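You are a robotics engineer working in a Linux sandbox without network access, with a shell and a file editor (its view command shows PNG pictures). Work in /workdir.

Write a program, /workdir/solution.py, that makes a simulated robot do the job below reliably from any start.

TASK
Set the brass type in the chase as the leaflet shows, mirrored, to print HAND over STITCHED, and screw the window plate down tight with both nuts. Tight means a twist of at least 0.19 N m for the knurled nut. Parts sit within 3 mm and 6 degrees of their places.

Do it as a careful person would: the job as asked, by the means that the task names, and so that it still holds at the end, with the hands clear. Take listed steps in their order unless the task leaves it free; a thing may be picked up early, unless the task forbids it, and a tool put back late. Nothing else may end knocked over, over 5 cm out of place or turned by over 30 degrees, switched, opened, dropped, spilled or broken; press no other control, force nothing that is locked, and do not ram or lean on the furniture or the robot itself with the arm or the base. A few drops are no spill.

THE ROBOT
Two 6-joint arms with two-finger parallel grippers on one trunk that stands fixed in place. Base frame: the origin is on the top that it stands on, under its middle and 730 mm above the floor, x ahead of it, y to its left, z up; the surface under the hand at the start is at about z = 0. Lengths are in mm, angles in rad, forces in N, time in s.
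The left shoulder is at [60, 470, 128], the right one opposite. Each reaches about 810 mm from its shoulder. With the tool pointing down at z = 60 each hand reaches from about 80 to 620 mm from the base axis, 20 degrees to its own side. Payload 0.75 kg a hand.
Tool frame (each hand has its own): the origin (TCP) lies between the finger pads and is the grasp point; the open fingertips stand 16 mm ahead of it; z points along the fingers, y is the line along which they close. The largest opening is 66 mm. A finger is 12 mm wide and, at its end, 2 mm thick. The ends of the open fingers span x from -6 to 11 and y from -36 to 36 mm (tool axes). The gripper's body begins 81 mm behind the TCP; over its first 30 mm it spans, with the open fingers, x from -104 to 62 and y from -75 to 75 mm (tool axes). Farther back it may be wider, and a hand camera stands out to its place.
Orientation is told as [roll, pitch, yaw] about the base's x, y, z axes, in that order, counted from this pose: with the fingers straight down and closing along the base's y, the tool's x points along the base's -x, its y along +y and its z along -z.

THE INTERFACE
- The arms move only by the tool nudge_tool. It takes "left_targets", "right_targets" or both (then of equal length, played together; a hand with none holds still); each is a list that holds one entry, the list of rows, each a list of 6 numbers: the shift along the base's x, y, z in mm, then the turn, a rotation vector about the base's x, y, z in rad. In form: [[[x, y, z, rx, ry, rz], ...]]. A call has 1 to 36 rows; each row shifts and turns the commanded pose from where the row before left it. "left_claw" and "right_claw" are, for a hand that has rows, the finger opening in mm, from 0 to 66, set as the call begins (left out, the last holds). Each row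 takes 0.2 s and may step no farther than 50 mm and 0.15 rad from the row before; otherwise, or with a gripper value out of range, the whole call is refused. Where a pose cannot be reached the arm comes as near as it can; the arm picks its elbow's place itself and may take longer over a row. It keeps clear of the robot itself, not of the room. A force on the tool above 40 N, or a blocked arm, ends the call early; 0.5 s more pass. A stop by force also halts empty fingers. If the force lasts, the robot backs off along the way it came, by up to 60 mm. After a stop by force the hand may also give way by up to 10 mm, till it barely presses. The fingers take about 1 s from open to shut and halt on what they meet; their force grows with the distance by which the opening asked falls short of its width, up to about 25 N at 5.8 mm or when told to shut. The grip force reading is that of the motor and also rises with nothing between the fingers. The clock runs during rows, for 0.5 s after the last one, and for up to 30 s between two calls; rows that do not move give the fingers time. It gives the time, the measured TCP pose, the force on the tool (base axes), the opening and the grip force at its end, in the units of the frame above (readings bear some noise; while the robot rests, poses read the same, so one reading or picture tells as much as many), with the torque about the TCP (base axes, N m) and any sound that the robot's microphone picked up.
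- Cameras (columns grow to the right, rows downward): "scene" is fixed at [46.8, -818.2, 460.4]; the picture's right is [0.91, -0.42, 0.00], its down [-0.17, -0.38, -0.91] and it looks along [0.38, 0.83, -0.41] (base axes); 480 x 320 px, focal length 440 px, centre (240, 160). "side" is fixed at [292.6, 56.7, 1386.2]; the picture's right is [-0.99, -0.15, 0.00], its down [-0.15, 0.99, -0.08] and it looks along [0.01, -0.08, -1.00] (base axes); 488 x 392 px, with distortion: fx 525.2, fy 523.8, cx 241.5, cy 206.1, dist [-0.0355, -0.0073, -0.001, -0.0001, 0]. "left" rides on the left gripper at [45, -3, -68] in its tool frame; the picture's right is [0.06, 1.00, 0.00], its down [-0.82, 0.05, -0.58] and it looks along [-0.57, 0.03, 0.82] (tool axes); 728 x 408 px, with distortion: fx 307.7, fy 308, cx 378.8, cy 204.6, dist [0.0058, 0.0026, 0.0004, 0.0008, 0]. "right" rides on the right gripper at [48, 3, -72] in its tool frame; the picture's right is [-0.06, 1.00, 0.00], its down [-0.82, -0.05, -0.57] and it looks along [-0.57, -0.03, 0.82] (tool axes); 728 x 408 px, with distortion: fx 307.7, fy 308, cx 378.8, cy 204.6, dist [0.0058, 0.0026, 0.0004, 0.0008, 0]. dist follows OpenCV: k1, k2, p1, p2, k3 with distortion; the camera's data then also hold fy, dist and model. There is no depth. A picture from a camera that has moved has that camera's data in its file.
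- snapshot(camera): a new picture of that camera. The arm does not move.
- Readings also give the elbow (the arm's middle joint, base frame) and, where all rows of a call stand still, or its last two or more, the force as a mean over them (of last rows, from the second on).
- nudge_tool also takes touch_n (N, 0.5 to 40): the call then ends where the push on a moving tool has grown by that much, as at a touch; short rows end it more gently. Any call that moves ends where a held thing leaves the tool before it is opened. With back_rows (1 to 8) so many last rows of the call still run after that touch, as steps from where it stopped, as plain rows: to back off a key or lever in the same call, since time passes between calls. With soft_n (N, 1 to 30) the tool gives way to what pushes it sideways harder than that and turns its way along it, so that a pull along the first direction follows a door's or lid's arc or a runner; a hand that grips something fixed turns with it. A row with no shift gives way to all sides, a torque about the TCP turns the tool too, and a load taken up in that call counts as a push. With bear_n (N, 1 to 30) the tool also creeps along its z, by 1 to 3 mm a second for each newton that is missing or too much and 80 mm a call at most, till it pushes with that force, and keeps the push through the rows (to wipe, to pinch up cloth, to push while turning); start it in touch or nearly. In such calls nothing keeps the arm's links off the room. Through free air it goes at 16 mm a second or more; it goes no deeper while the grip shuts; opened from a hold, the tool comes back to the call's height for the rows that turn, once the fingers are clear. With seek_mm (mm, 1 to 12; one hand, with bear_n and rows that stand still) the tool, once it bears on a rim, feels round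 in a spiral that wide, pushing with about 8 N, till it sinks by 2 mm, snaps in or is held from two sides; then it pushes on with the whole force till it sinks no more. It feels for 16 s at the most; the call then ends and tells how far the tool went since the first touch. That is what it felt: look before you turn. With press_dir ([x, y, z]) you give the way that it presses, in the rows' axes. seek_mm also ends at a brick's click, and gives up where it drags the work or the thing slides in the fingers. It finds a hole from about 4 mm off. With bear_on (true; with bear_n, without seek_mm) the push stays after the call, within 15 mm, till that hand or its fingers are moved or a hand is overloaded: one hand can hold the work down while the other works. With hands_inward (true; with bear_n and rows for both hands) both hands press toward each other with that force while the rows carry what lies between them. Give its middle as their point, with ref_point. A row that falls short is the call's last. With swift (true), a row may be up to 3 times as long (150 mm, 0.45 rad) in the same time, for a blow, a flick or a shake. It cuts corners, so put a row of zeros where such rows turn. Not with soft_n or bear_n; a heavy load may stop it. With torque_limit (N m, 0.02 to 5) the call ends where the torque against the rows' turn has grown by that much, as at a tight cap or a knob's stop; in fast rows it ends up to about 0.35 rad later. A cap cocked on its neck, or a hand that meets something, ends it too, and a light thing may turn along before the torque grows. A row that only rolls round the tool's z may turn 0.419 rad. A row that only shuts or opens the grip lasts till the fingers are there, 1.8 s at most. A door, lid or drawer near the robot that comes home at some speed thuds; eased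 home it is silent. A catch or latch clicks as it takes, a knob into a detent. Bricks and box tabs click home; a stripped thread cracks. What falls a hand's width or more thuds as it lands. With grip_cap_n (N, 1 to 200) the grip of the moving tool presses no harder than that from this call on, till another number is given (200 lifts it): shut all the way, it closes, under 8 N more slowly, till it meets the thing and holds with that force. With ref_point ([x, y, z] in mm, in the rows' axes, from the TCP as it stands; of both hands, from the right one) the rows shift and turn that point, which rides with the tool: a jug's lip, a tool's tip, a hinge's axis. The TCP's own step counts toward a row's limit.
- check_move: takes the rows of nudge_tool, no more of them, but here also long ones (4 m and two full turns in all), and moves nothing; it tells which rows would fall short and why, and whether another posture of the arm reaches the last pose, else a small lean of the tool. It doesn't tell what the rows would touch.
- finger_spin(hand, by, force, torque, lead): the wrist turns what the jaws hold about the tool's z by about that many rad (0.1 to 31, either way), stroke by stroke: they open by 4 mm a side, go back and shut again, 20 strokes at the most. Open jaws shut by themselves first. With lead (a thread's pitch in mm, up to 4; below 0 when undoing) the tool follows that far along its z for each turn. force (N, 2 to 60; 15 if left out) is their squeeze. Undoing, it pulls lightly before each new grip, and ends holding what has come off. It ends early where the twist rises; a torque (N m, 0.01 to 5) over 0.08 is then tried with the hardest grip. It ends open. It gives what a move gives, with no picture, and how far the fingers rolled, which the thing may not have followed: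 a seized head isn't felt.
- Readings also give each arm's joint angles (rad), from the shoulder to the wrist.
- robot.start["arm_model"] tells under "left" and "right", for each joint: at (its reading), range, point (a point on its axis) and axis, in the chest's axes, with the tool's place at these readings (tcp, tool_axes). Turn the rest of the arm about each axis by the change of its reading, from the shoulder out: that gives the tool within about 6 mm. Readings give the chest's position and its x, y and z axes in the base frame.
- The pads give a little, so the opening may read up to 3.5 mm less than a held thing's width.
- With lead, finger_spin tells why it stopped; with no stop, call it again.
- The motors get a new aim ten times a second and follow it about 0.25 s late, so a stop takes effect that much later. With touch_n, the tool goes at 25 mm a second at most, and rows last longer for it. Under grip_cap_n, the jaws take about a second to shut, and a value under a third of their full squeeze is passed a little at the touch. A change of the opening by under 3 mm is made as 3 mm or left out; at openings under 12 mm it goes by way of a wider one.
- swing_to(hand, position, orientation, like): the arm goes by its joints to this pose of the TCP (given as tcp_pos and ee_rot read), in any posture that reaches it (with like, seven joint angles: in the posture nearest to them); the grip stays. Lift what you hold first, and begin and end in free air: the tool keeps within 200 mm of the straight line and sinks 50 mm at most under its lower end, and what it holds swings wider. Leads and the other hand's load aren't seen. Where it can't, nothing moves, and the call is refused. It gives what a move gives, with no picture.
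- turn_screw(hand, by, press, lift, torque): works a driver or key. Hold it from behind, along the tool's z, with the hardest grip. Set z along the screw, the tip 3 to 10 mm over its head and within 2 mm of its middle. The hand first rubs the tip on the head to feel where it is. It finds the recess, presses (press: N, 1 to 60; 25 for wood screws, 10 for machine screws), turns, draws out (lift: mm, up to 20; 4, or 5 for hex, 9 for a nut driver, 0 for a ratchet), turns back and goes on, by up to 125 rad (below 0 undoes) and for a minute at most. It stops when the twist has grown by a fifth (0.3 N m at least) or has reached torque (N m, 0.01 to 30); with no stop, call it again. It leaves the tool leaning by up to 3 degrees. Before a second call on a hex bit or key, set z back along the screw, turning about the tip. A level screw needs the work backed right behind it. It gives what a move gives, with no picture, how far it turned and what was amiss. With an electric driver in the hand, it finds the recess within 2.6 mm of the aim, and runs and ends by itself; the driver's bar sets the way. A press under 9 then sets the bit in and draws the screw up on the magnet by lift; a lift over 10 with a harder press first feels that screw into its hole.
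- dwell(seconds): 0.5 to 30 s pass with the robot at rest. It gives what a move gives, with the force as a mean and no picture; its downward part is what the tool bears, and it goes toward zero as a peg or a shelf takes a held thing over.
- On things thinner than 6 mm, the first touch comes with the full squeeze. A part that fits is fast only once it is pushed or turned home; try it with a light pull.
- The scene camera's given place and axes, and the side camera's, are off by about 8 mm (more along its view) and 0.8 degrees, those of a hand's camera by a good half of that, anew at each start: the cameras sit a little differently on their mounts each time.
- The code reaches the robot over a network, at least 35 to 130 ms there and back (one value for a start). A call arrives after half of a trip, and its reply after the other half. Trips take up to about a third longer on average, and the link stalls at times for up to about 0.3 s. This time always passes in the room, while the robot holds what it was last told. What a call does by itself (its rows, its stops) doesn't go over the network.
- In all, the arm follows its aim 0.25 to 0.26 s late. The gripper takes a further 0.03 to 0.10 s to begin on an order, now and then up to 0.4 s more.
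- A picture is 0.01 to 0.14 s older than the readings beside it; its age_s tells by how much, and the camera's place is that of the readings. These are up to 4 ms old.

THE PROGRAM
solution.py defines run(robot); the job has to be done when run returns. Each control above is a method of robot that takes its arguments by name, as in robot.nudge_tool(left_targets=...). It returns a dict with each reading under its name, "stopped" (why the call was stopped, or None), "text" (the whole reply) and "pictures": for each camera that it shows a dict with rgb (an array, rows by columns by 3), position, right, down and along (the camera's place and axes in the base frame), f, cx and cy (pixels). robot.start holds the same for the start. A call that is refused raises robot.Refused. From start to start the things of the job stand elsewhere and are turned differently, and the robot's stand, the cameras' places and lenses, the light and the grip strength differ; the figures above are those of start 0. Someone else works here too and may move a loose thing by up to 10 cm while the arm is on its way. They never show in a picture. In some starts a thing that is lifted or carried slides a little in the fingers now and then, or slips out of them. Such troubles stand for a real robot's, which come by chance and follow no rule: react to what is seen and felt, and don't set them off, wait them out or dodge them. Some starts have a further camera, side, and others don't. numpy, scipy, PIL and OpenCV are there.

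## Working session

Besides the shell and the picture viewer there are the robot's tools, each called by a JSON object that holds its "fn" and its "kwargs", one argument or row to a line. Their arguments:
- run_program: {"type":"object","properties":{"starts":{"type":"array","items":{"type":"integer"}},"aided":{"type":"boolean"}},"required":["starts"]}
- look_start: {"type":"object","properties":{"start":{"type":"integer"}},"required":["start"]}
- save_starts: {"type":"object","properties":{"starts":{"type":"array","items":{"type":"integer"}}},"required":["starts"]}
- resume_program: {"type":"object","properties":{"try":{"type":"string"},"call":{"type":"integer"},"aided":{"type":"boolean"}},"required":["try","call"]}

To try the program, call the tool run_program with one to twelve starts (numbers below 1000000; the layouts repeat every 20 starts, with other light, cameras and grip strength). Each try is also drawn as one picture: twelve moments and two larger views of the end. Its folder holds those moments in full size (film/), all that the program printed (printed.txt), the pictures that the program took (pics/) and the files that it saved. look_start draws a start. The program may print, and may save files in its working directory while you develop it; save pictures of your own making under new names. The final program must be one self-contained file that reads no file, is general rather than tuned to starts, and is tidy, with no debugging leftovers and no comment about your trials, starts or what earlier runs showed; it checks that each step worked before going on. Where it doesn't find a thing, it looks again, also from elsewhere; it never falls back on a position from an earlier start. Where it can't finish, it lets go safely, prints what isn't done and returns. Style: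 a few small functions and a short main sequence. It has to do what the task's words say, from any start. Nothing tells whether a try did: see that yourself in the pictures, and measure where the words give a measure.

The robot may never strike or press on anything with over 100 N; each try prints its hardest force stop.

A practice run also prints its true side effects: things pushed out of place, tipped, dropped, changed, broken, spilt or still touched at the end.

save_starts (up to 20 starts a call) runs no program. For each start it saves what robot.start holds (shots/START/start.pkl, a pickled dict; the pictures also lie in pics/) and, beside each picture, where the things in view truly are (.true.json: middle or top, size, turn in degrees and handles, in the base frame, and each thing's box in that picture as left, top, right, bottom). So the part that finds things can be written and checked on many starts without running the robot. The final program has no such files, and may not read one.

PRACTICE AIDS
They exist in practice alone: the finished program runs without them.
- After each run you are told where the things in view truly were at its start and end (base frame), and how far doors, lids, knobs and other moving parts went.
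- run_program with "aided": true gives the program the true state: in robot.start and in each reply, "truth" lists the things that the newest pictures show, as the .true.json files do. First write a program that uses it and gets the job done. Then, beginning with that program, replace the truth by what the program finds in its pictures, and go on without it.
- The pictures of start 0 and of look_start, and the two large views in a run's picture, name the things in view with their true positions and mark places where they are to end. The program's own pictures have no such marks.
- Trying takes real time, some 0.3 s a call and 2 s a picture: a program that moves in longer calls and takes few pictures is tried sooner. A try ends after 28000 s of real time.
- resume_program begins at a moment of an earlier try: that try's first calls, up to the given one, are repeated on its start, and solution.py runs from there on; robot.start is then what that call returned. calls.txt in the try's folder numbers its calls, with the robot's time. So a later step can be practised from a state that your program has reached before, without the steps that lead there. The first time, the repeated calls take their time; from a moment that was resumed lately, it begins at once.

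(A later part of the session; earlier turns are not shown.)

```bash
cd /workdir && cat runs/009_start1/printed.txt | cut -c1-200 | head -330
```

```text
survey chase [302.4  -8.8  31.3  -0.   -2.2 -89.2] free 82
  nut [121 219   0  -3] 0.99
  D [261 190  30  99] 0.88
  E [413 299  33 128] 0.84
  A [412 261  25 108] 0.90
  H [378 -48  31 -68] 0.91
  H [292 214  27  82] 0.90
  C [ 239  279   25 -155] 0.89
  I [292 147  31 132] 0.89
  _ [398 -22  10 -38] 0.78
  * [ 268 -303   28   89] 0.98
  nut~0.5 [ 238 -351    4 -135] 0.96
  * [ 381 -261   32  -41] 0.94
  N [ 422 -211   26 -173] 0.89
  S [ 427 -159   29  156] 0.93
  _ [ 349 -203   25 -148] 0.98
  D [374   4  33 147] 0.92
  T [ 292 -266   17  -16] 0.89
  T [ 364 -299   20 -112] 0.88
  _ [ 372 -157   21  114] 0.95
  plate [200  -7  36  91] 0.89
== _ 0  t=36 view 20 real 84 cpu 16
  sight v20 _ [ 349 -203   25 -148] 0.98 -> _ [ 349 -207   27 -148] 0.89
  pick right cost 0.13 direct 1 lean None op 28 hold [ 1.5  0.  24.7  0.   0.   0. ]
   held v24 op 12.9 off [-0.4 -0.  -0.9 -0.   0.2  0.2]
    v25 [ 1.8  2.3 58.3 -5.3 -4.3  1.4] q 0.78/36 0.82/178 C [297.6   4.8  35.  -90.6] F [-3 -5 -3]
    v26 [-8.4 -3.7 29.  -7.  -0.7  0.6] q 0.77/36 0.83/208 C [297.9   3.2  34.7 -91. ] F [2 1 2]
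    v27 [-5.  -3.2  8.1 -6.9  2.2 -0.1] q 0.74/34 0.81/161 C [298.    1.8  34.7 -91.2] F [-1  0  1]
    v28 [-5.2 -3.6  6.7 -6.5  0.8 -0.1] q 0.76/35 0.77/152 C [298.    1.8  34.3 -91. ] F [-4 -6 -1]
    v29 [ 0.7 -4.2  4.2 -7.   0.8  0.7] q 0.80/37 0.79/167 C [297.9   1.4  34.9 -91. ] F [ 6 12 -2]
    v30 [ 0.  -0.1  1.2 -7.  -1.1  0.5] q 0.77/36 0.73/138 C [297.8   0.9  34.4 -91.1] F [-8 -5  1]
    v31 [-0.1  0.   1.  -0.1 -0.9  0.4] q 0.81/39 0.83/155 C [297.    1.   34.6 -90.9] F [ 7 11 -1]
    v32 [-0.1  0.   1.3  0.7  0.8  0.3] q 0.83/40 0.84/156 C [297.1   0.9  34.8 -90.9] F [ 6 11 -1]
    v33 None q 0.84/156 0.85/225 C [297.5   3.4  36.8 -90.9] F [-1  0 -3]
   seated [ 0.3 -0.3  0.1  0.  -1.5 -0.1] 0.8761904761904762
== * 1  t=80 view 34 real 160 cpu 18
  sight v34 * [ 376 -262   26  -41] 0.91 -> * [ 377 -263   29  139] 0.97
  pick right cost 0.17 direct 1 lean None op 28 hold [ 1.5  0.  27.7  0.  -0.  -0. ]
   held v38 op 12.9 off [-0.7  0.  -0.4 -0.1 -0.   0.3]
    v39 [-6.8 -3.4 58.9 -7.   0.4  0.4] q 0.46/26 0.82/245 C [297.9   3.9  34.9 -91.1] F [-4 -6 -2]
    v40 [-6.3 -2.  28.2 -6.8  0.1  0.3] q 0.78/61 0.84/205 C [297.7   2.6  33.3 -91. ] F [1 1 2]
    v41 [-3.9 -3.3  9.  -7.   0.3  0.1] q 0.78/61 0.81/179 C [297.7   1.9  34.  -91.2] F [ 4  7 -1]
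    v42 [-2.4 -2.7  4.9 -7.2 -0.2 -0.3] q 0.78/61 0.78/169 C [297.7   1.8  33.9 -91.2] F [-3 -3  6]
    v43 [-1.1 -2.8  6.7 -6.6  0.5  0.4] q 0.79/62 0.75/162 C [298.    0.4  34.4 -91.4] F [ 6 12 -1]
    v44 [-0.6  0.   2.  -7.3  0.7  0.1] q 0.78/61 0.76/165 C [297.8   1.   34.  -91.3] F [-6 -4  4]
    v45 [-0.7 -0.   1.  -0.1  0.7  0. ] q 0.82/64 0.88/183 C [296.9   0.5  34.3 -91. ] F [ 6 10 -2]
    v46 [-0.7 -0.1  1.   0.2  0.8  0.3] q 0.82/64 0.86/179 C [296.7   0.2  34.7 -91.1] F [ 7 14 -2]
    v47 None q 0.86/179 0.77/278 C [296.7   3.7  35.6 -90.9] F [-1  0 -4]
   seated [-0.2 -0.2  2.1  0.1 -2.3 -0.4] 0.7368421052631579
== H 2  t=107 view 48 real 222 cpu 19
  sight v48 H [292 214  27  82] 0.90 -> H [294 217  28 -96] 0.92
  pick left cost 0.20 direct 1 lean None op 28 hold [ -0.5   0.   28.1   0.  -10.   -0. ]
   held v52 op 12.9 off [ 0.5 -0.2  2.1  0.4  0.4 -0.1]
    v53 [-10.4   2.5  54.3  -6.8   0.2  -0.4] q 0.69/74 0.77/225 C [297.8  -8.1  32.7 -89.6] F [-5  8 -2]
    v54 [-5.6 -1.5 30.6 -6.6  0.2 -0.3] q 0.72/77 0.78/217 C [297.   -7.1  32.  -89.4] F [ 2 -2  1]
    v55 [-4.5 -2.2  9.5 -6.7  0.5  0. ] q 0.81/87 0.74/196 C [297.   -7.6  32.  -89.4] F [-4  5  0]
    v56 [-5.2 -0.4  2.7 -8.2 -0.   0.5] q 0.79/84 0.69/197 C [297.   -7.3  31.7 -89.5] F [ 2 -2  2]
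    v57 [ 0.1 -0.1  1.3 -6.9  0.7  0.2] q 0.76/81 0.75/196 C [296.9  -8.4  32.1 -89.5] F [-5 12  0]
    v58 [-0.1  0.1  1.1 -7.2  0.3 -0. ] q 0.73/77 0.71/194 C [297.4 -10.1  31.5 -89.6] F [-11  16   4]
    v59 [ 0.4  0.5 -0.2 -0.6  0.3  0.3] q 0.82/87 0.78/185 C [297.5 -10.4  32.3 -89.6] F [ 3 -2  2]
    v60 [ 0.3  0.5 -0.3 -0.5  0.6  0.2] q 0.81/86 0.82/195 C [297.5 -10.1  32.3 -89.6] F [-5 11  7]
    v61 None q 0.82/195 0.80/371 C [298.4  -8.8  33.5 -89.5] F [-1  0 -4]
   seated [-0.4  0.4  2.   0.2 -1.4 -0.5] 0.7017543859649122
== A 3  t=144 view 62 real 286 cpu 21
  sight v62 A [412 261  25 108] 0.90 -> A [415 263  28 108] 0.89
  pick left cost 0.25 direct 1 lean None op 28 hold [ 1.5  0.  27.7  0.   0.   0. ]
   held v68 op 12.9 off [ 0.3 -0.3 -1.5  0.8 -0.6  0.5]
  ASIDE v69 A [380  60  25 -60] 1.00
  sight v70 A [380  60  25 -60] 1.00 -> A [382  58  28 -60] 0.92
  pick left cost 0.01 direct 1 lean None op 28 hold [ 1.5  0.  27.7  0.  -0.  -0. ]
   held v76 op 12.9 off [ 0.8 -0.2  2.6  0.5 -0.9  0.2]
    v77 [-10.5  -3.4  68.3  -1.6  -4.3   1.2] q 0.69/68 0.75/263 C [298.5 -10.1  32.2 -89.4] F [-4  8 -2]
    v78 [-4.2 -0.7 27.2 -7.5  0.9  0.5] q 0.80/78 0.74/263 C [298.3  -9.3  30.8 -89.6] F [-6  8 -2]
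    v79 [-3.2 -2.3  8.9 -6.8  0.6 -0.1] q 0.85/83 0.74/275 C [298.3  -8.8  32.2 -89.5] F [ 4 -7 -1]
    v80 [-1.5 -0.8  9.7 -6.3 -0.8 -0. ] q 0.77/75 0.72/258 C [298.4  -9.   32.3 -89.5] F [ 6 -9 -1]
    v81 [ 0.5 -2.1  5.  -7.2 -0.   0.6] q 0.78/76 0.72/255 C [298.1  -9.9  31.9 -89.5] F [-7 18  6]
    v82 [ 0.2 -0.1  2.  -7.6  0.7 -0.1] q 0.78/76 0.67/221 C [299.4 -12.5  31.6 -89.6] F [-12  17   6]
    v83 [-0.2  0.4  0.4 -0.8  0.8  0.1] q 0.72/71 0.75/248 C [299.4 -13.1  32.1 -89.8] F [1 0 4]
    v84 [-0.3  0.4  0.3 -0.1  0.8  0.1] q 0.71/70 0.77/253 C [299.6 -13.5  32.1 -89.8] F [3 0 4]
    v85 None q 0.77/253 0.75/407 C [300.  -12.4  32.5 -89.7] F [-4  8 -2]
   seated [ 0.6  0.5  1.4  0.4 -2.1  0.9] 0.7875
== N 4  t=224 view 86 real 442 cpu 24
  sight v86 N [ 421 -218   31    7] 0.93 -> N [ 422 -217   28 -173] 0.93
  pick right cost 0.14 direct 1 lean None op 28 hold [ 1.5  0.  27.7  0.   0.  -0. ]
   held v90 op 12.9 off [-0.9  0.  -0.2 -0.2 -0.2 -0.2]
    v91 [ 2.1 -4.8 54.9 -6.3 -3.   1.7] q 0.68/64 0.76/296 C [299.6  -0.3  32.9 -91.1] F [-4 -9 -3]
    v92 [-4.1 -3.2 25.4 -6.5 -0.2  0.3] q 0.73/69 0.77/268 C [298.9  -1.1  31.3 -91.4] F [2 2 1]
    v93 [-3.9 -3.8  6.7 -7.1 -0.1 -0.7] q 0.81/76 0.68/225 C [299.1  -2.5  32.  -91.3] F [-5 -7 -2]
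    v94 [-4.6 -2.7 10.7 -6.9  0.2 -0.3] q 0.80/75 0.67/231 C [299.2  -2.4  31.7 -91.3] F [-1  0 -4]
    v95 [-3.7 -1.7  4.7 -7.9 -0.4  0.2] q 0.73/68 0.65/247 C [299.2  -2.5  31.8 -91.2] F [ 3  3 16]
    v96 [ 0.6 -2.3  4.5 -7.4  0.9  0.3] q 0.78/73 0.66/240 C [299.4  -2.8  32.4 -91.3] F [ 6 14  1]
    v97 [ 0.5 -0.1  1.1 -6.9  0.   0.5] q 0.77/71 0.69/284 C [299.4  -3.2  32.2 -91.3] F [-9 -8  5]
    v98 [ 0.5  0.   0.2 -0.6  0.6 -0.2] q 0.78/73 0.72/292 C [298.7  -3.1  32.5 -91.1] F [ 7 12  0]
    v99 [ 0.5 -0.1  0.2 -0.   0.9 -0.2] q 0.78/73 0.72/290 C [298.6  -3.4  32.8 -91.1] F [ 8 13 -1]
    v100 None q 0.72/290 0.71/468 C [298.3  -0.5  33.4 -91. ] F [-1  0 -3]
   seated [ 0.5 -0.2  1.9 -0.3 -1.8 -0.8] 0.7426900584795322
== D 5  t=258 view 101 real 518 cpu 25
  sight v101 D [258 189  26  99] 0.89 -> D [258 188  27  99] 0.92
  pick left cost 0.16 direct 1 lean None op 28 hold [ 1.5  0.  27.7  0.  -0.  -0. ]
   held v105 op 12.9 off [-0.4 -0.2  0.5  0.4 -0.5  0.1]
    v106 [-15.1  -5.4  60.8  -6.6   2.   -1.4] q 0.82/78 0.78/331 C [301.4 -11.7  32.  -89.9] F [-6  7 -2]
    v107 [-7.7 -2.  27.4 -6.8  1.   0.1] q 0.83/79 0.71/387 C [301.  -12.2  30.5 -89.7] F [ 0 -2  1]
    v108 [-4.3 -2.5  9.3 -7.   0.3 -0.1] q 0.81/77 0.74/418 C [300.4 -12.3  31.3 -89.7] F [ 1 -2  1]
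    v109 [-4.4 -2.8  4.4 -7.4  0.2 -0.4] q 0.82/78 0.75/410 C [300.4 -12.3  31.6 -89.8] F [1 1 5]
    v110 [ 1.3 -1.   3.3 -6.6  0.6 -0.3] q 0.81/78 0.69/373 C [300.5 -12.5  31.6 -89.8] F [-6 13  0]
    v111 [ 1.3 -0.2  1.3 -7.9  0.5 -0.3] q 0.83/79 0.64/322 C [300.9 -12.6  31.8 -89.9] F [-10  15   3]
    v112 [ 1.3  0.4 -0.8 -0.9  0.3  0.1] q 0.83/79 0.74/353 C [300.8 -13.1  31.9 -89.9] F [ 3 -5  1]
    v113 [ 1.3  0.5 -0.9 -0.   0.2  0.2] q 0.85/81 0.75/358 C [300.6 -13.2  32.1 -90. ] F [ 2 -3  3]
    v114 None q 0.75/358 0.72/546 C [300.9 -12.8  32.6 -89.9] F [ 0  0 -3]
   seated [ 0.6 -0.3  0.3 -0.5 -2.1  0.2] 0.7440476190476191
== * 6  t=291 view 115 real 581 cpu 27
  sight v115 * [ 269 -306   23   89] 0.86 -> * [ 270 -306   27  -90] 0.93
  pick right cost 0.32 direct 1 lean None op 28 hold [ 2.  -0.  26.9  0.  10.  -0. ]
   held v121 op 12.9 off [ 3.6  0.   1.8 -0.4 -0.5 -0. ]
  ASIDE v122 * [ 380 -100   25   30] 1.00
  sight v123 * [ 380 -100   25   30] 1.00 -> * [378 -97  29  29] 0.96
  pick right cost 0.31 direct 1 lean None op 28 hold [ 2.   0.  26.9  0.  10.  -0. ]
   held v128 op 12.9 off [-0.2 -0.   0.  -0.3 -0.1 -0.2]
    v129 [-8.2 -0.9 57.  -5.8 -2.   0.2] q 0.75/43 0.67/329 C [299.3  -0.2  32.5 -91.4] F [-5 -8 -3]
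    v130 [-8.6 -3.  29.  -7.4  0.3  0.5] q 0.75/43 0.68/358 C [299.7  -1.7  32.6 -91.6] F [5 9 0]
    v131 [-5.2 -2.3 12.6 -7.   0.5  0. ] q 0.77/44 0.62/319 C [299.8  -2.7  32.5 -91.5] F [-1  0 -3]
    v132 [-2.9  0.   1.5 -6.9 -0.5 -0. ] q 0.77/43 0.63/313 C [299.9  -3.2  32.  -91.5] F [ 2  2 10]
    v133 [ 1.3 -1.7  4.7 -7.1  0.3  0.1] q 0.75/43 0.58/269 C [300.1  -3.4  33.1 -91.7] F [ 8 14 -1]
    v134 [ 0.8 -0.3  1.1 -6.7  0.1  0.4] q 0.77/43 0.60/297 C [300.2  -3.6  32.5 -91.7] F [-8 -9  4]
    v135 [ 0.7  0.4  0.4 -0.2  1.  -0.2] q 0.77/43 0.67/328 C [299.5  -3.8  32.7 -91.3] F [ 5  9 -1]
    v136 [ 1.  -0.2  0.8 -0.1  1.  -0. ] q 0.75/42 0.62/306 C [299.4  -3.8  32.8 -91.3] F [ 6 12 -1]
    v137 None q 0.62/306 0.77/640 C [299.6  -1.6  34.3 -91.2] F [ 0 -1 -4]
   seated [ 1.1 -0.3  1.8 -0.8 -1.8  0.3] 0.6551724137931034
== _ 7  t=360 view 138 real 717 cpu 31
  sight v138 _ [ 371 -160   24  -66] 0.87 -> _ [ 370 -159   27  115] 0.85
  pick right cost 0.34 direct 1 lean None op 28 hold [ 2.  -0.  23.9 -0.  10.  -0. ]
   held v142 op 12.9 off [-1.  -0.   2.3 -0.1 -1.7 -0.2]
    v143 [-6.1 -1.5 56.9 -7.1 -1.   0.8] q 0.48/10 0.66/356 C [299.3   0.2  32.1 -91.3] F [ -4 -10  -3]
    v144 [-8.2 -3.1 31.  -7.2 -1.7  0.6] q 0.69/25 0.65/333 C [299.4  -1.6  31.6 -91.4] F [6 9 0]
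    v145 [-5.7 -3.6  7.5 -6.7  0.2 -0.2] q 0.71/24 0.59/264 C [299.4  -2.9  31.4 -91.4] F [-5 -8  0]
    v146 [  4.5  -1.    4.1  -6.8 -24.4   1.3] q 0.78/18 0.58/264 C [299.5  -3.2  31.5 -91.5] F [ 5  8 11]
   TROUBLE the chase is not where it was
  ASIDE v149 _ [240 160  25 -91] 1.00
  sight v150 _ [240 160  25 -91] 1.00 -> _ [238 163  28  91] 0.89
  pick left cost 0.01 direct 1 lean None op 28 hold [ 1.5 -0.  24.7  0.   0.   0. ]
   held v154 op 12.9 off [-1.1 -0.2 -0.8  0.   0.4  0.2]
    v155 [ 4.1 -1.1 57.2 -4.8  0.1  0.5] q 0.48/12 0.75/411 C [301.9 -12.4  32.  -89.9] F [-3  7 -1]
    v156 [-6.8 -1.1 31.  -6.4  1.9 -0.5] q 0.71/32 0.71/441 C [301.5 -11.9  30.8 -89.9] F [ 5 -7 -1]
    v157 [-4.9 -1.3 12.1 -6.5 -0.8 -0.2] q 0.82/37 0.77/464 C [302.  -12.6  31.4 -89.8] F [ 4 -5 -1]
    v158 [-0.5 -3.3  5.8 -6.9 -1.2 -0.5] q 0.95/41 0.72/419 C [301.5 -12.6  31.1 -89.9] F [-2  4  3]
    v159 [ 1.2 -2.4  5.5 -6.6  0.2  0.6] q 0.82/36 0.69/412 C [301.7 -12.8  31.6 -90. ] F [-6 15  7]
    v160 [ 5.2  0.6 -2.2 -7.9 -5.2  0.5] q 0.41/11 0.59/317 C [302.3 -14.   31.  -90.3] F [-11  15   6]
    v161 [-0.  -0.2  2.4 -0.8  0.9  0. ] q 0.22/6 0.65/317 C [302.4 -14.6  31.5 -90.3] F [  7 -11  -3]
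    v162 [-1.6  0.5  7.2 -0.2  1.2  0.4] q 0.44/11 0.64/306 C [302.6 -14.8  31.6 -90.2] F [-1  3  2]
    v163 [-3.5 -2.2 24.5 -5.8  3.8 -0.2] q 0.71/32 0.71/417 C [302.7 -14.   31.6 -90.3] F [ 0  1 -3]
    v164 [-4.8 -2.3 10.4 -6.9  0.4 -0.1] q 0.80/35 0.73/428 C [303.2 -13.9  31.4 -90.3] F [ 4 -7 -1]
    v165 [-4.5 -2.5  7.5 -7.  -0.1  0. ] q 0.89/39 0.73/425 C [302.8 -13.8  31.4 -90.3] F [ 1  0 18]
    v166 [  2.4   0.4   4.3  -7.  -12.2   1. ] q 0.53/20 0.65/375 C [302.8 -14.4  31.  -90.3] F [-5 12  1]
    v167 [-2.1  0.4  6.9 -7.4  6.5 -1.1] q 0.76/32 0.54/242 C [303.5 -16.2  29.9 -90.7] F [-12  18   9]
    v168 [ 0.7  0.3  6.1 -1.1 -3.8  0.2] q 0.96/27 0.66/314 C [303.6 -15.9  31.5 -90.6] F [0 2 7]
    v169 [ 0.5  0.4  6.  -0.3  0.5  0.2] q 0.79/22 0.61/271 C [303.5 -16.1  31.3 -90.6] F [-10  18  11]
    v170 [-9.1 -5.  35.  -6.3 25.1 -0.6] q 0.33/16 0.68/354 C [305.5 -18.   31.8 -91. ] F [-1  1 -3]
  ASIDE v172 _ [380 100  25 -60] 1.00
  sight v173 _ [380 100  25 -60] 1.00 -> _ [380  99  27 121] 0.88
  pick left cost 0.01 direct 1 lean None op 28 hold [ 1.5  0.  24.7  0.  -0.  -0. ]
   held v177 op 12.9 off [-0.4  0.  -0.1 -0.3  0.6  0.5]
    v178 [-4.6  0.1 54.7 -9.1 -0.1 -0.3] q 0.41/11 0.69/387 C [305.7 -17.   31.3 -91.3] F [-3  4 -1]
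    v179 [-7.2 -2.4 27.6 -7.2  1.9 -0.4] q 0.62/16 0.69/430 C [305.4 -17.5  31.4 -91.2] F [ 4 -7  0]
    v180 [-5.  -2.9  7.6 -7.  -0.2 -0.1] q 0.71/35 0.73/430 C [305.3 -17.5  31.  -91.2] F [-5  6 -2]
    v181 [-1.2 -1.1  6.6 -6.4  0.2 -0.3] q 0.76/37 0.68/407 C [304.9 -18.2  30.5 -91.2] F [-3  4  2]
    v182 [ 5.4  0.3 -0.5 -6.3 -7.3  0.4] q 0.83/35 0.62/338 C [305.2 -18.8  31.  -91.3] F [-6 15  3]
    v183 [-0.9  0.1  4.2 -7.9  3.4 -0.9] q 0.46/12 0.58/291 C [305.3 -19.4  30.6 -91.4] F [-11  13   3]
    v184 [ 1.1  0.4  4.8 -1.  -4.2  0.1] q 0.93/37 0.67/335 C [305.  -19.1  31.6 -91.3] F [1 0 5]
    v185 [ 0.6  0.3  5.4 -0.4 -0.6  0.3] q 0.88/37 0.64/303 C [305.  -19.1  31.2 -91.3] F [-9 18 10]
    v186 [-7.2 -4.4 23.1 -6.3  7.1  0.2] q 0.69/34 0.71/378 C [305.9 -19.6  31.  -91.5] F [-5  8 -1]
    v187 [-4.6 -3.6 10.4 -6.8  0.8 -0.1] q 0.80/39 0.72/428 C [306.6 -19.8  31.  -91.4] F [ 1  0 -2]
    v188 [-3.2 -1.5 11.8 -6.4  0.   0. ] q 0.69/34 0.70/421 C [306.4 -19.6  31.3 -91.6] F [ 6 -7  0]
    v189 [-2.  -3.7  7.  -6.8  1.6 -0.3] q 0.82/40 0.73/436 C [306.1 -20.2  31.3 -91.5] F [ 2 -3 17]
    v190 [ 1.3 -0.2  3.4 -6.4  0.1 -0.1] q 0.71/34 0.61/359 C [306.7 -22.   31.3 -91.9] F [-2 10  4]
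    v191 [ 3.5  0.4  2.2 -7.6 -6.5  0.5] q 0.77/30 0.55/299 C [307.5 -22.8  30.9 -92.2] F [-11  16   5]
    v192 [ 0.8  0.7  5.1 -1.5 -1.5  0.2] q 0.83/35 0.62/304 C [307.1 -23.2  31.2 -92.1] F [-7 15  8]
    v193 [ 0.6  0.6  5.6 -0.2 -0.1  0.5] q 0.88/37 0.58/274 C [307.7 -24.2  31.6 -92.2] F [-9 17 10]
    v194 [ -5.5  -1.7  22.5  -5.1 -14.7   1.4] q 0.56/14 0.60/344 C [308.3 -24.7  32.  -92.7] F [-4  9 -1]
  ASIDE v196 _ [380 100  25 -60] 1.00
  sight v197 _ [380 100  25 -60] 1.00 -> _ [382 100  27 -60] 0.90
  pick left cost 0.17 direct 1 lean None op 28 hold [ 1.5  0.  24.7  0.  -0.   0. ]
   held v202 op 12.9 off [-1.5 -0.4  2.   0.7 -1.2 -0.1]
   TROUBLE the blank is not in the fingers
    v204 [ -6.5   2.8  53.9 -10.   30.   -3.8] q 0.14/7 0.67/348 C [309.9 -24.4  31.5 -92.8] F [ 5 -9  0]
    v205 [ -6.3  -1.8  33.5  -5.9 -25.7   1.2] q 0.52/27 0.76/301 C [309.1 -24.4  31.3 -92.8] F [ 4 -4  0]
    v206 [-5.  -1.6 11.1 -7.2 -2.1 -0.1] q 0.82/42 0.57/346 C [309.3 -24.9  31.3 -92.9] F [-4  6  0]
    v207 [-3.4 -1.3  7.7 -6.7 -0.   0. ] q 0.75/38 0.60/363 C [309.3 -25.1  31.3 -92.8] F [-4  8  3]
    v208 [ 0.7 -1.1  4.9 -6.6  0.1 -0.2] q 0.76/39 0.54/326 C [309.1 -25.7  31.  -92.8] F [-3 11  1]
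    v209 [  1.8   0.9   6.2  -7.4 -13.7   1. ] q 0.41/13 0.47/261 C [310.7 -27.2  30.8 -93.3] F [-10  15   4]
    v210 [-0.4  0.7  2.3 -1.1 13.6  0.1] q 0.42/10 0.55/236 C [310.6 -28.2  31.1 -93.3] F [-8 18 10]
    v211 [ 3.7  0.8 -1.5 -0.2 -8.8  0.3] q 0.88/37 0.63/326 C [311.  -28.3  32.1 -93.5] F [ 1 -1  4]
    v212 [-6.5 -5.  24.7 -6.2  9.8 -0.4] q 0.04/1 0.63/336 C [311.2 -27.9  31.  -93.4] F [-4  8 -2]
    v213 [-5.5 -2.5 10.6 -7.  -0.1 -0. ] q 0.77/37 0.67/409 C [311.2 -27.8  31.7 -93.6] F [ 3 -6 -2]
    v214 [-4.4 -3.2  5.7 -7.2 -0.7  0.2] q 0.73/36 0.65/386 C [311.2 -27.6  31.3 -93.6] F [-1  2  8]
    v215 [ 3.4 -0.8  1.7 -7.2 -8.2  0.8] q 0.71/30 0.61/362 C [311.3 -28.1  30.8 -93.6] F [-5 10  0]
    v216 [ 1.1 -0.1  4.4 -8.  -1.2  0.6] q 0.13/7 0.56/275 C [312.6 -28.9  30.8 -94.1] F [-11  16   4]
    v217 [-1.3 -0.1  7.4 -1.   4.1 -0.2] q 0.21/10 0.54/245 C [312.1 -29.4  31.5 -93.9] F [2 0 6]
    v218 [ 0.5  0.2  6.4  0.2 -3.3  0.3] q 0.80/33 0.57/274 C [312.8 -30.9  31.2 -94.2] F [0 1 6]
    v219 [-4.5 -5.1 19.  -6.4  8.8 -0.3] q 0.41/20 0.63/330 C [313.1 -30.2  31.2 -94.2] F [-6  8 -2]
    v220 [-4.  -3.8  7.4 -7.5  3.1  0.6] q 0.75/36 0.65/398 C [313.7 -29.8  31.4 -94.3] F [ 4 -6 -1]
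    v221 [-4.4 -3.4 10.5 -6.9 -2.  -0.5] q 0.76/37 0.68/422 C [313.6 -30.1  31.5 -94.2] F [ 4 -7  0]
    v222 [-1.9 -1.9  5.7 -6.4  0.3 -0.4] q 0.75/36 0.69/411 C [313.5 -30.1  31.2 -94.4] F [-5  7  3]
    v223 [ 3.8 -0.3  2.  -6.7 -9.1  0.8] q 0.88/35 0.58/340 C [313.4 -30.5  30.3 -94.4] F [-4 10  0]
    v224 [-0.8 -0.1  4.5 -7.9  6.1 -0.6] q 0.19/10 0.50/237 C [314.7 -31.7  30.6 -94.9] F [-12  16   5]
    v225 [ 1.6  0.4  4.9 -0.8 -5.7  0.3] q 0.90/37 0.62/306 C [314.5 -32.1  31.4 -94.9] F [1 1 5]
    v226 [0.7 0.6 5.6 0.2 0.3 0.3] q 0.68/28 0.55/257 C [314.7 -32.7  31.4 -94.9] F [-8 17  8]
  ASIDE v227 _ [360 120  25 -60] 1.00
  sight v228 _ [360 120  25 -60] 1.00 -> _ [359 118  27 120] 0.89
  pick left cost 0.10 direct 1 lean None op 28 hold [ 1.5  0.  24.7  0.  -0.  -0. ]
   held v232 op 12.9 off [ 0.7 -0.1  1.2  0.2 -0.4  1. ]
   TROUBLE the chase is not where it was
    v234 [ -2.1  -1.8  57.   -2.3 -20.5   2.7] q 0.71/40 0.77/373 C [315.7 -32.3  31.7 -95.4] F [ 5 -6  0]
    v235 [-6.7 -2.5 26.6 -8.2 -1.5  0.2] q 0.57/17 0.69/433 C [316.2 -31.8  30.9 -95.3] F [-5  7 -1]
  ASIDE v236 _ [400  80  25 -61] 1.00
  sight v237 _ [400  80  25 -61] 1.00 -> _ [400  80  27 120] 0.88
  pick left cost 0.05 direct 1 lean None op 28 hold [ 1.5 -0.  24.7  0.   0.   0. ]
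   held v241 op 12.9 off [-0.3 -0.   0.3 -0.5 -0.3 -0.1]
    v242 [-3.2 -0.1 54.6 -8.7 -0.8 -0.2] q 0.35/12 0.67/367 C [315.9 -32.7  31.2 -95.4] F [-2  3 -1]
    v243 [-6.6 -2.1 27.4 -7.6  1.6 -0.3] q 0.58/15 0.63/409 C [316.3 -32.5  31.6 -95.2] F [ 6 -8  0]
    v244 [-5.1 -0.2 12.6 -5.6  0.2  0.1] q 0.71/36 0.65/393 C [315.8 -32.9  31.6 -95.4] F [ 0 -2 -2]
    v245 [-3.4 -3.3  7.4 -6.6 12.5 -0.9] q 0.69/34 0.68/399 C [316.  -33.   31.2 -95.4] F [ 6 -8  0]
    v246 [ -5.3  -1.1   9.6  -6.1 -14.1   0.6] q 0.84/43 0.73/342 C [316.1 -32.5  31.2 -95.3] F [ 5 -6  0]
    v247 [ 4.6 -0.3 -1.4 -7.5 -5.5  0.8] q 0.84/36 0.57/311 C [315.7 -33.3  30.9 -95.4] F [-4  9  1]
    v248 [ 0.1 -0.1 -2.3 -7.8 14.3 -1.9] q 0.41/11 0.57/284 C [316.4 -34.5  30.3 -95.6] F [-11  14   1]
    v249 [  4.4   1.2   0.7   0.  -13.1   0.8] q 0.87/39 0.66/350 C [316.4 -34.2  31.5 -95.8] F [ 4 -7 -1]
    v250 [-0.1  0.5  1.1 -0.6  3.5  0.3] q 0.72/36 0.61/298 C [316.3 -34.6  30.9 -95.7] F [-6 12  1]
    v251 None q 0.61/298 0.74/622 C [316.8 -33.9  31.9 -95.7] F [-6  8 -3]
   seated [ 0.7  0.4  0.1  0.4 -2.   1. ] 0.7029702970297029
== S 8  t=658 view 252 real 1370 cpu 48
  sight v252 S [ 426 -161   26  -23] 0.84 -> S [ 427 -164   29  -24] 0.96
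  pick right cost 0.17 direct 1 lean None op 28 hold [ 1.5 -0.  27.7  0.  -0.  -0. ]
   held v256 op 12.9 off [-0.2 -0.   0.8 -0.   0.1  0.1]
    v257 [ 2.4  0.2 57.3 -6.3 -3.3  1.5] q 0.85/74 0.75/252 C [315.4 -23.   35.5 -97.3] F [-1 -2 -1]
    v258 [-5.7 -2.2 29.4 -6.8 -0.   0.3] q 0.72/63 0.67/255 C [315.4 -24.7  33.3 -97.6] F [0 1 2]
    v259 [-4.3 -3.9  8.3 -7.1  0.7  0.2] q 0.71/62 0.63/197 C [315.9 -25.6  34.3 -97.5] F [1 1 1]
    v260 [-2.4 -3.4  9.3 -6.7 -0.5 -0.1] q 0.74/64 0.68/215 C [315.7 -25.3  35.2 -97.5] F [ 3  4 -1]
    v261 [-4.1 -4.7  9.7 -7.   0.3  0.3] q 0.73/64 0.69/222 C [315.8 -25.8  34.7 -97.5] F [ 4  5 -2]
    v262 [-4.6 -3.4  5.8 -7.1  0.2  0.1] q 0.71/62 0.69/214 C [315.8 -26.1  34.2 -97.6] F [-2 -3  8]
    v263 [-0.4 -3.4  6.2 -7.   0.6  0.2] q 0.73/62 0.70/214 C [315.8 -25.9  35.1 -97.5] F [4 8 0]
    v264 [-0.5 -0.2  2.3 -7.3  0.2  0.2] q 0.76/66 0.69/205 C [315.7 -26.4  34.7 -97.4] F [-6 -5  5]
    v265 [-0.5 -0.4  1.5  0.1  1.1 -0.1] q 0.79/68 0.65/186 C [314.8 -26.2  35.3 -97.3] F [ 5 10  0]
    v266 [-0.4 -0.4  1.5  0.3  1.5 -0.1] q 0.79/68 0.68/193 C [314.6 -26.3  35.  -97.3] F [ 6 12 -3]
    v267 None q 0.68/193 0.75/299 C [314.5 -23.5  36.1 -97.2] F [-1  0 -3]
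   seated [-0.1 -0.4  2.1  0.3 -2.   0. ] 0.7468354430379747
== T 9  t=700 view 268 real 1456 cpu 50
  sight v268 T [ 293 -268   29  -16] 0.92 -> T [ 292 -269   28  -17] 0.92
  pick right cost 0.17 direct 1 lean None op 28 hold [ 1.5 -0.  27.7  0.   0.   0. ]
   held v272 op 12.9 off [-2.   0.1 -0.1 -0.7  0.2 -0.1]
    v273 [-5.7 -4.5 59.  -7.   0.1  0.4] q 0.71/55 0.71/356 C [315.2 -23.4  34.1 -97.4] F [-3 -5 -2]
    v274 [-7.2 -3.5 27.  -7.  -0.1  0.6] q 0.77/59 0.65/254 C [315.4 -24.9  32.6 -97.5] F [1 1 2]
    v275 [-5.1 -3.4  9.1 -7.2  0.4  0.1] q 0.73/58 0.65/226 C [315.1 -25.8  33.1 -97.6] F [0 1 2]
    v276 [-5.3 -3.6  5.1 -7.9 -0.7  0.2] q 0.77/58 0.63/216 C [315.2 -26.2  33.6 -97.6] F [ 4  2 12]
    v277 [-0.1 -2.8  5.6 -6.5  0.9  0.4] q 0.83/63 0.64/219 C [315.3 -26.2  34.1 -97.6] F [ 5 12 -1]
    v278 [-0.4 -0.3  1.9 -8.  -0.8  0.3] q 0.81/60 0.62/208 C [315.5 -26.7  34.  -97.6] F [-6 -6  6]
    v279 [-0.4 -0.3  0.9 -0.4  0.7 -0.3] q 0.81/60 0.63/202 C [314.6 -26.5  34.5 -97.3] F [5 8 1]
    v280 [-0.3 -0.6  0.9  0.2  1.2 -0.1] q 0.84/62 0.62/193 C [314.3 -26.5  34.4 -97.3] F [ 7 12  0]
    v281 None q 0.62/193 0.62/380 C [314.4 -23.5  35.3 -97.1] F [ 0  0 -4]
   seated [-0.3 -0.4  1.9  0.3 -1.9 -0.3] 0.7232704402515723
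== I 10  t=728 view 282 real 1518 cpu 51
  sight v282 I [293 149  32 132] 0.93 -> I [292 147  29 132] 0.96
  pick left cost 0.21 direct 1 lean None op 28 hold [ -0.5  -0.   28.1   0.  -10.    0. ]
   held v286 op 12.9 off [-0.5 -0.1  0.1  0.2 -0.2  0.1]
    v287 [-8.3  0.1 58.4 -6.9 -0.8 -0.5] q 0.70/57 0.67/390 C [315.  -34.   32.1 -95.7] F [-4  8 -2]
    v288 [-7.4 -3.2 27.9 -7.2  0.1 -0.2] q 0.74/60 0.60/278 C [314.8 -34.   30.5 -95.6] F [ 0 -1  1]
    v289 [-4.2 -1.4  8.8 -7.1  0.3  0.2] q 0.73/59 0.56/234 C [314.5 -34.2  31.5 -95.8] F [ 1 -2  3]
    v290 [-3.8 -1.6  6.4 -7.  -0.6 -0.3] q 0.74/60 0.58/238 C [314.7 -34.3  31.7 -95.8] F [ 5 -9  0]
    v291 [-0.3 -0.1  1.8 -6.8  1.1  0. ] q 0.74/60 0.57/226 C [314.5 -34.4  31.8 -95.9] F [-7 17  5]
    v292 [-0.1 -0.2  1.8 -7.6  0.  -0.4] q 0.75/61 0.53/214 C [315.4 -35.6  31.7 -95.7] F [-10  18   7]
    v293 [-0.3  0.1  1.  -0.3  0.8 -0.2] q 0.72/58 0.53/190 C [315.2 -36.2  32.  -95.5] F [ 2 -3  2]
    v294 [-0.1  0.3  1.1  0.2  0.1 -0.1] q 0.77/62 0.55/201 C [315.2 -36.2  32.  -95.6] F [2 2 2]
    v295 None q 0.55/201 0.60/430 C [315.9 -35.2  32.7 -95.5] F [ 0  0 -3]
   seated [-1.  -0.2  3.1 -0.2 -2.1  1. ] 0.7006802721088435
== T 11  t=759 view 296 real 1585 cpu 54
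  sight v296 T [ 363 -305   27 -114] 0.92 -> T [ 366 -304   28 -114] 0.88
  pick right cost 0.21 direct 1 lean None op 28 hold [ -5.5   0.   27.7   0.    0.  180. ]
   held v300 op 12.9 off [ 0.9 -0.1  0.3 -0.2 -0.1  0.2]
    v301 [-0.3 -2.4 58.8 -7.  -2.1  1.6] q 0.80/85 0.67/487 C [316.7 -23.6  32.3 -97. ] F [-4 -6 -3]
    v302 [-8.5 -2.2 25.1 -6.5 -1.2  0.3] q 0.79/85 0.64/341 C [316.2 -24.9  31.  -97.2] F [1 1 1]
    v303 [-6.5 -2.7  7.9 -6.8 -0.   0.5] q 0.83/89 0.64/307 C [316.2 -26.2  31.9 -97.4] F [4 7 0]
    v304 [-6.4 -2.9  4.8 -7.4  0.1  0.1] q 0.80/85 0.66/301 C [316.2 -26.2  32.1 -97.3] F [ 1  1 13]
    v305 [ 0.2 -0.5  5.1 -7.1  2.1 -0.5] q 0.51/40 0.66/348 C [316.5 -26.9  33.1 -97.3] F [ 5 12 -2]
    v306 [-0.5 -0.2  0.8 -6.3 -0.7  0.1] q 0.49/21 0.59/302 C [315.9 -26.9  32.5 -97.2] F [-8 -9  4]
    v307 [ 3.2 -0.1  3.7  0.2 -3.  -0.6] q 0.50/22 0.57/252 C [315.4 -26.6  32.7 -97. ] F [4 8 0]
    v308 [ 4.8  0.2  1.7  0.5 25.9 -0.8] q 0.49/49 0.56/236 C [315.5 -26.7  33.1 -97.2] F [1 5 4]
    v309 [  1.6  -7.9  24.4  -7.4 -21.7   1.5] q 0.71/76 0.65/397 C [315.7 -25.3  29.3 -96.5] F [ -5 -10  -1]
    v310 [-5.6 -3.1  6.6 -7.  -2.7  0.8] q 0.84/91 0.69/355 C [315.9 -26.3  32.3 -97.2] F [ 4  7 -1]
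    v311 [-5.2 -2.6  9.  -6.6 -0.3  0.7] q 0.83/88 0.66/334 C [316.1 -26.3  32.9 -97.4] F [4 6 0]
    v312 [-5.6 -1.8  5.7 -6.6  4.1 -0.3] q 0.69/73 0.67/336 C [316.4 -26.8  32.7 -97.4] F [1 1 8]
    v313 [-1.5 -0.1  1.4 -6.   2.1 -0.2] q 0.48/20 0.62/320 C [316.1 -26.6  32.3 -97.3] F [ 0  1 -2]
    v314 [-1.7  0.   1.3 -7.1  0.2  0.2] q 0.47/20 0.62/300 C [316.1 -26.5  32.1 -97.3] F [-8 -6  2]
    v315 [  4.8  -0.3   4.   -0.8 -11.4   0. ] q 0.48/21 0.62/274 C [315.5 -26.3  32.2 -96.9] F [ 6 11 -2]
    v316 [0.3 0.4 5.4 0.9 6.5 0.5] q 0.37/37 0.60/253 C [316.4 -27.2  33.9 -97.4] F [3 4 3]
    v317 [-10.9  -3.   21.9  -7.3   1.4  -0.1] q 0.76/81 0.64/334 C [316.4 -26.1  33.1 -97.4] F [-4 -5 -2]
    v318 [-5.6 -2.2  9.  -7.1 -0.2  0.1] q 0.80/86 0.70/353 C [316.4 -26.3  32.5 -97.3] F [-2 -4  0]
    v319 [-5.5 -3.7  5.1 -7.6  1.2  0.1] q 0.75/80 0.68/337 C [316.2 -26.7  32.7 -97.3] F [ 2  1 10]
    v320 [ 0.3 -3.6  5.8 -7.1  0.4  0. ] q 0.50/20 0.62/320 C [316.2 -26.8  33.3 -97.3] F [ 5 11 -2]
    v321 [ 1.6 -0.4 -0.8 -6.9 -7.   1. ] q 0.41/35 0.60/314 C [316.1 -26.8  32.8 -97.3] F [-8 -6  3]
    v322 [-0.7 -0.4  4.4  0.   9.4 -0.2] q 0.31/32 0.55/239 C [316.  -27.3  34.2 -97.3] F [ 6  8 -1]
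    v323 [ 3.2  0.1  3.5  0.  -5.3 -0.7] q 0.45/19 0.59/257 C [315.5 -26.7  32.8 -97. ] F [-3 -5  4]
  ASIDE v325 T [ 400  -80   25 -151] 1.00
  sight v326 T [ 400  -80   25 -151] 1.00 -> T [ 402  -76   30 -150] 0.92
  pick right cost 0.21 direct 1 lean None op 28 hold [ -5.5   0.   27.7  -0.    0.  180. ]
   held v330 op 12.9 off [ 0.  -0.1 -1.1  0.2 -0.   0.5]
    v331 [-9.8  0.2 54.2 -7.6  3.   1.1] q 0.79/81 0.70/413 C [316.9 -24.7  32.3 -97.2] F [-5 -7 -2]
    v332 [-7.7 -1.3 24.9 -6.7 -0.8 -0.1] q 0.80/83 0.68/385 C [315.9 -25.4  30.8 -97.1] F [0 0 1]
    v333 [-8.2 -1.8 13.5 -6.5  0.2 -0.1] q 0.85/88 0.65/339 C [316.5 -25.4  33.4 -97.3] F [3 7 0]
    v334 [-6.7 -2.  11.2 -6.8  0.1  0.5] q 0.86/89 0.67/343 C [316.6 -26.   32.4 -97.2] F [-3 -7 -2]
    v335 [-5.1 -1.3  9.5 -6.9  0.1  0.3] q 0.85/88 0.68/355 C [316.5 -25.8  32.5 -97.2] F [-4 -7 -2]
    v336 [-4.9 -0.5  1.3 -6.7  1.9 -0.1] q 0.49/21 0.64/303 C [316.2 -26.5  32.3 -97.3] F [1 1 2]
    v337 [-13.8  -1.   -4.5  -6.7  26.1  -1.6] q 0.48/21 0.63/351 C [316.2 -26.7  32.3 -97.2] F [5 8 4]
    v338 [-3.4 -1.8 -0.7 -6.1  0.3 -0.6] q 0.17/14 0.45/277 C [315.2 -26.9  28.9 -95.8] F [-6 -3  0]
    v339 [-1.4 -1.  -0.7 -0.6  1.1  0.5] q 0.17/15 0.41/212 C [314.1 -26.8  28.7 -95.7] F [ 8 17  1]
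    v340 [  9.1  -2.2  10.5   0.6 -22.8   0.8] q 0.14/15 0.44/235 C [314.1 -26.3  28.4 -95.7] F [ 8 18  1]
    v341 [-12.5  -3.   26.   -7.3  -1.4   0.9] q 0.69/71 0.67/387 C [313.6 -32.6  31.4 -96.7] F [ 4  8 -1]
    v342 [-5.8 -2.8 10.1 -6.9 -0.3  0.2] q 0.80/81 0.68/351 C [313.5 -33.9  31.9 -96.8] F [ 5  7 -1]
    v343 [-5.5 -3.   4.8 -8.4  0.4 -0.3] q 0.79/81 0.66/327 C [313.9 -33.7  31.9 -96.8] F [ 2  2 12]
    v344 [ 0.8 -0.8  5.3 -6.8  1.7 -0.3] q 0.48/21 0.64/355 C [313.7 -33.9  32.4 -96.7] F [ 4 10 -2]
    v345 [-1.4 -0.   2.1 -6.1  4.3  0.3] q 0.48/21 0.63/351 C [313.8 -34.   31.8 -96.7] F [-8 -8  6]
    v346 [-2.3 -0.2  2.4 -0.6  3.1 -0.3] q 0.44/19 0.63/299 C [312.6 -33.8  31.3 -96.3] F [-3 -5  3]
    v347 [ 0.7 -0.4  1.8  0.4 -6.  -0.4] q 0.30/25 0.59/286 C [312.3 -33.7  31.  -96.3] F [-2 -2  3]
    v348 [-7.1 -5.3 27.1 -7.3 -0.8  0.6] q 0.82/84 0.62/352 C [313.3 -32.7  31.9 -96.6] F [4 8 0]
    v349 [-8.4 -2.6 10.9 -6.6  0.2  0. ] q 0.82/84 0.63/318 C [313.9 -33.6  32.2 -96.7] F [ 0  0 -3]
    v350 [-4.5 -2.5  8.6 -7.3 -0.1  0.2] q 0.79/81 0.65/332 C [313.6 -33.8  32.6 -96.8] F [5 7 0]
    v351 [-5.3 -4.6  5.3 -6.9  0.1  0.3] q 0.83/85 0.63/304 C [313.7 -33.9  32.1 -96.8] F [ 0 -2  7]
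    v352 [ 0.3 -1.7  6.2 -6.1  2.7 -0.1] q 0.51/22 0.64/335 C [313.8 -34.1  32.9 -96.7] F [ 3  7 -2]
    v353 [-2.6  0.1  1.5 -6.1  5.7  0. ] q 0.48/21 0.64/372 C [313.4 -34.1  31.7 -96.7] F [-8 -7  4]
    v354 [-2.3 -0.2  3.3 -0.6  3.4 -0.3] q 0.32/27 0.60/290 C [312.5 -34.   31.  -96.3] F [-1 -2 -1]
    v355 [-0.6 -0.4  2.8  0.5 -3.5  0.2] q 0.25/23 0.60/300 C [312.5 -33.6  30.5 -96.2] F [-1  0  3]
  ASIDE v356 T [ 380 -120   25 -121] 1.00
  sight v357 T [ 380 -120   25 -121] 1.00 -> T [ 380 -118   29 -120] 0.89
```

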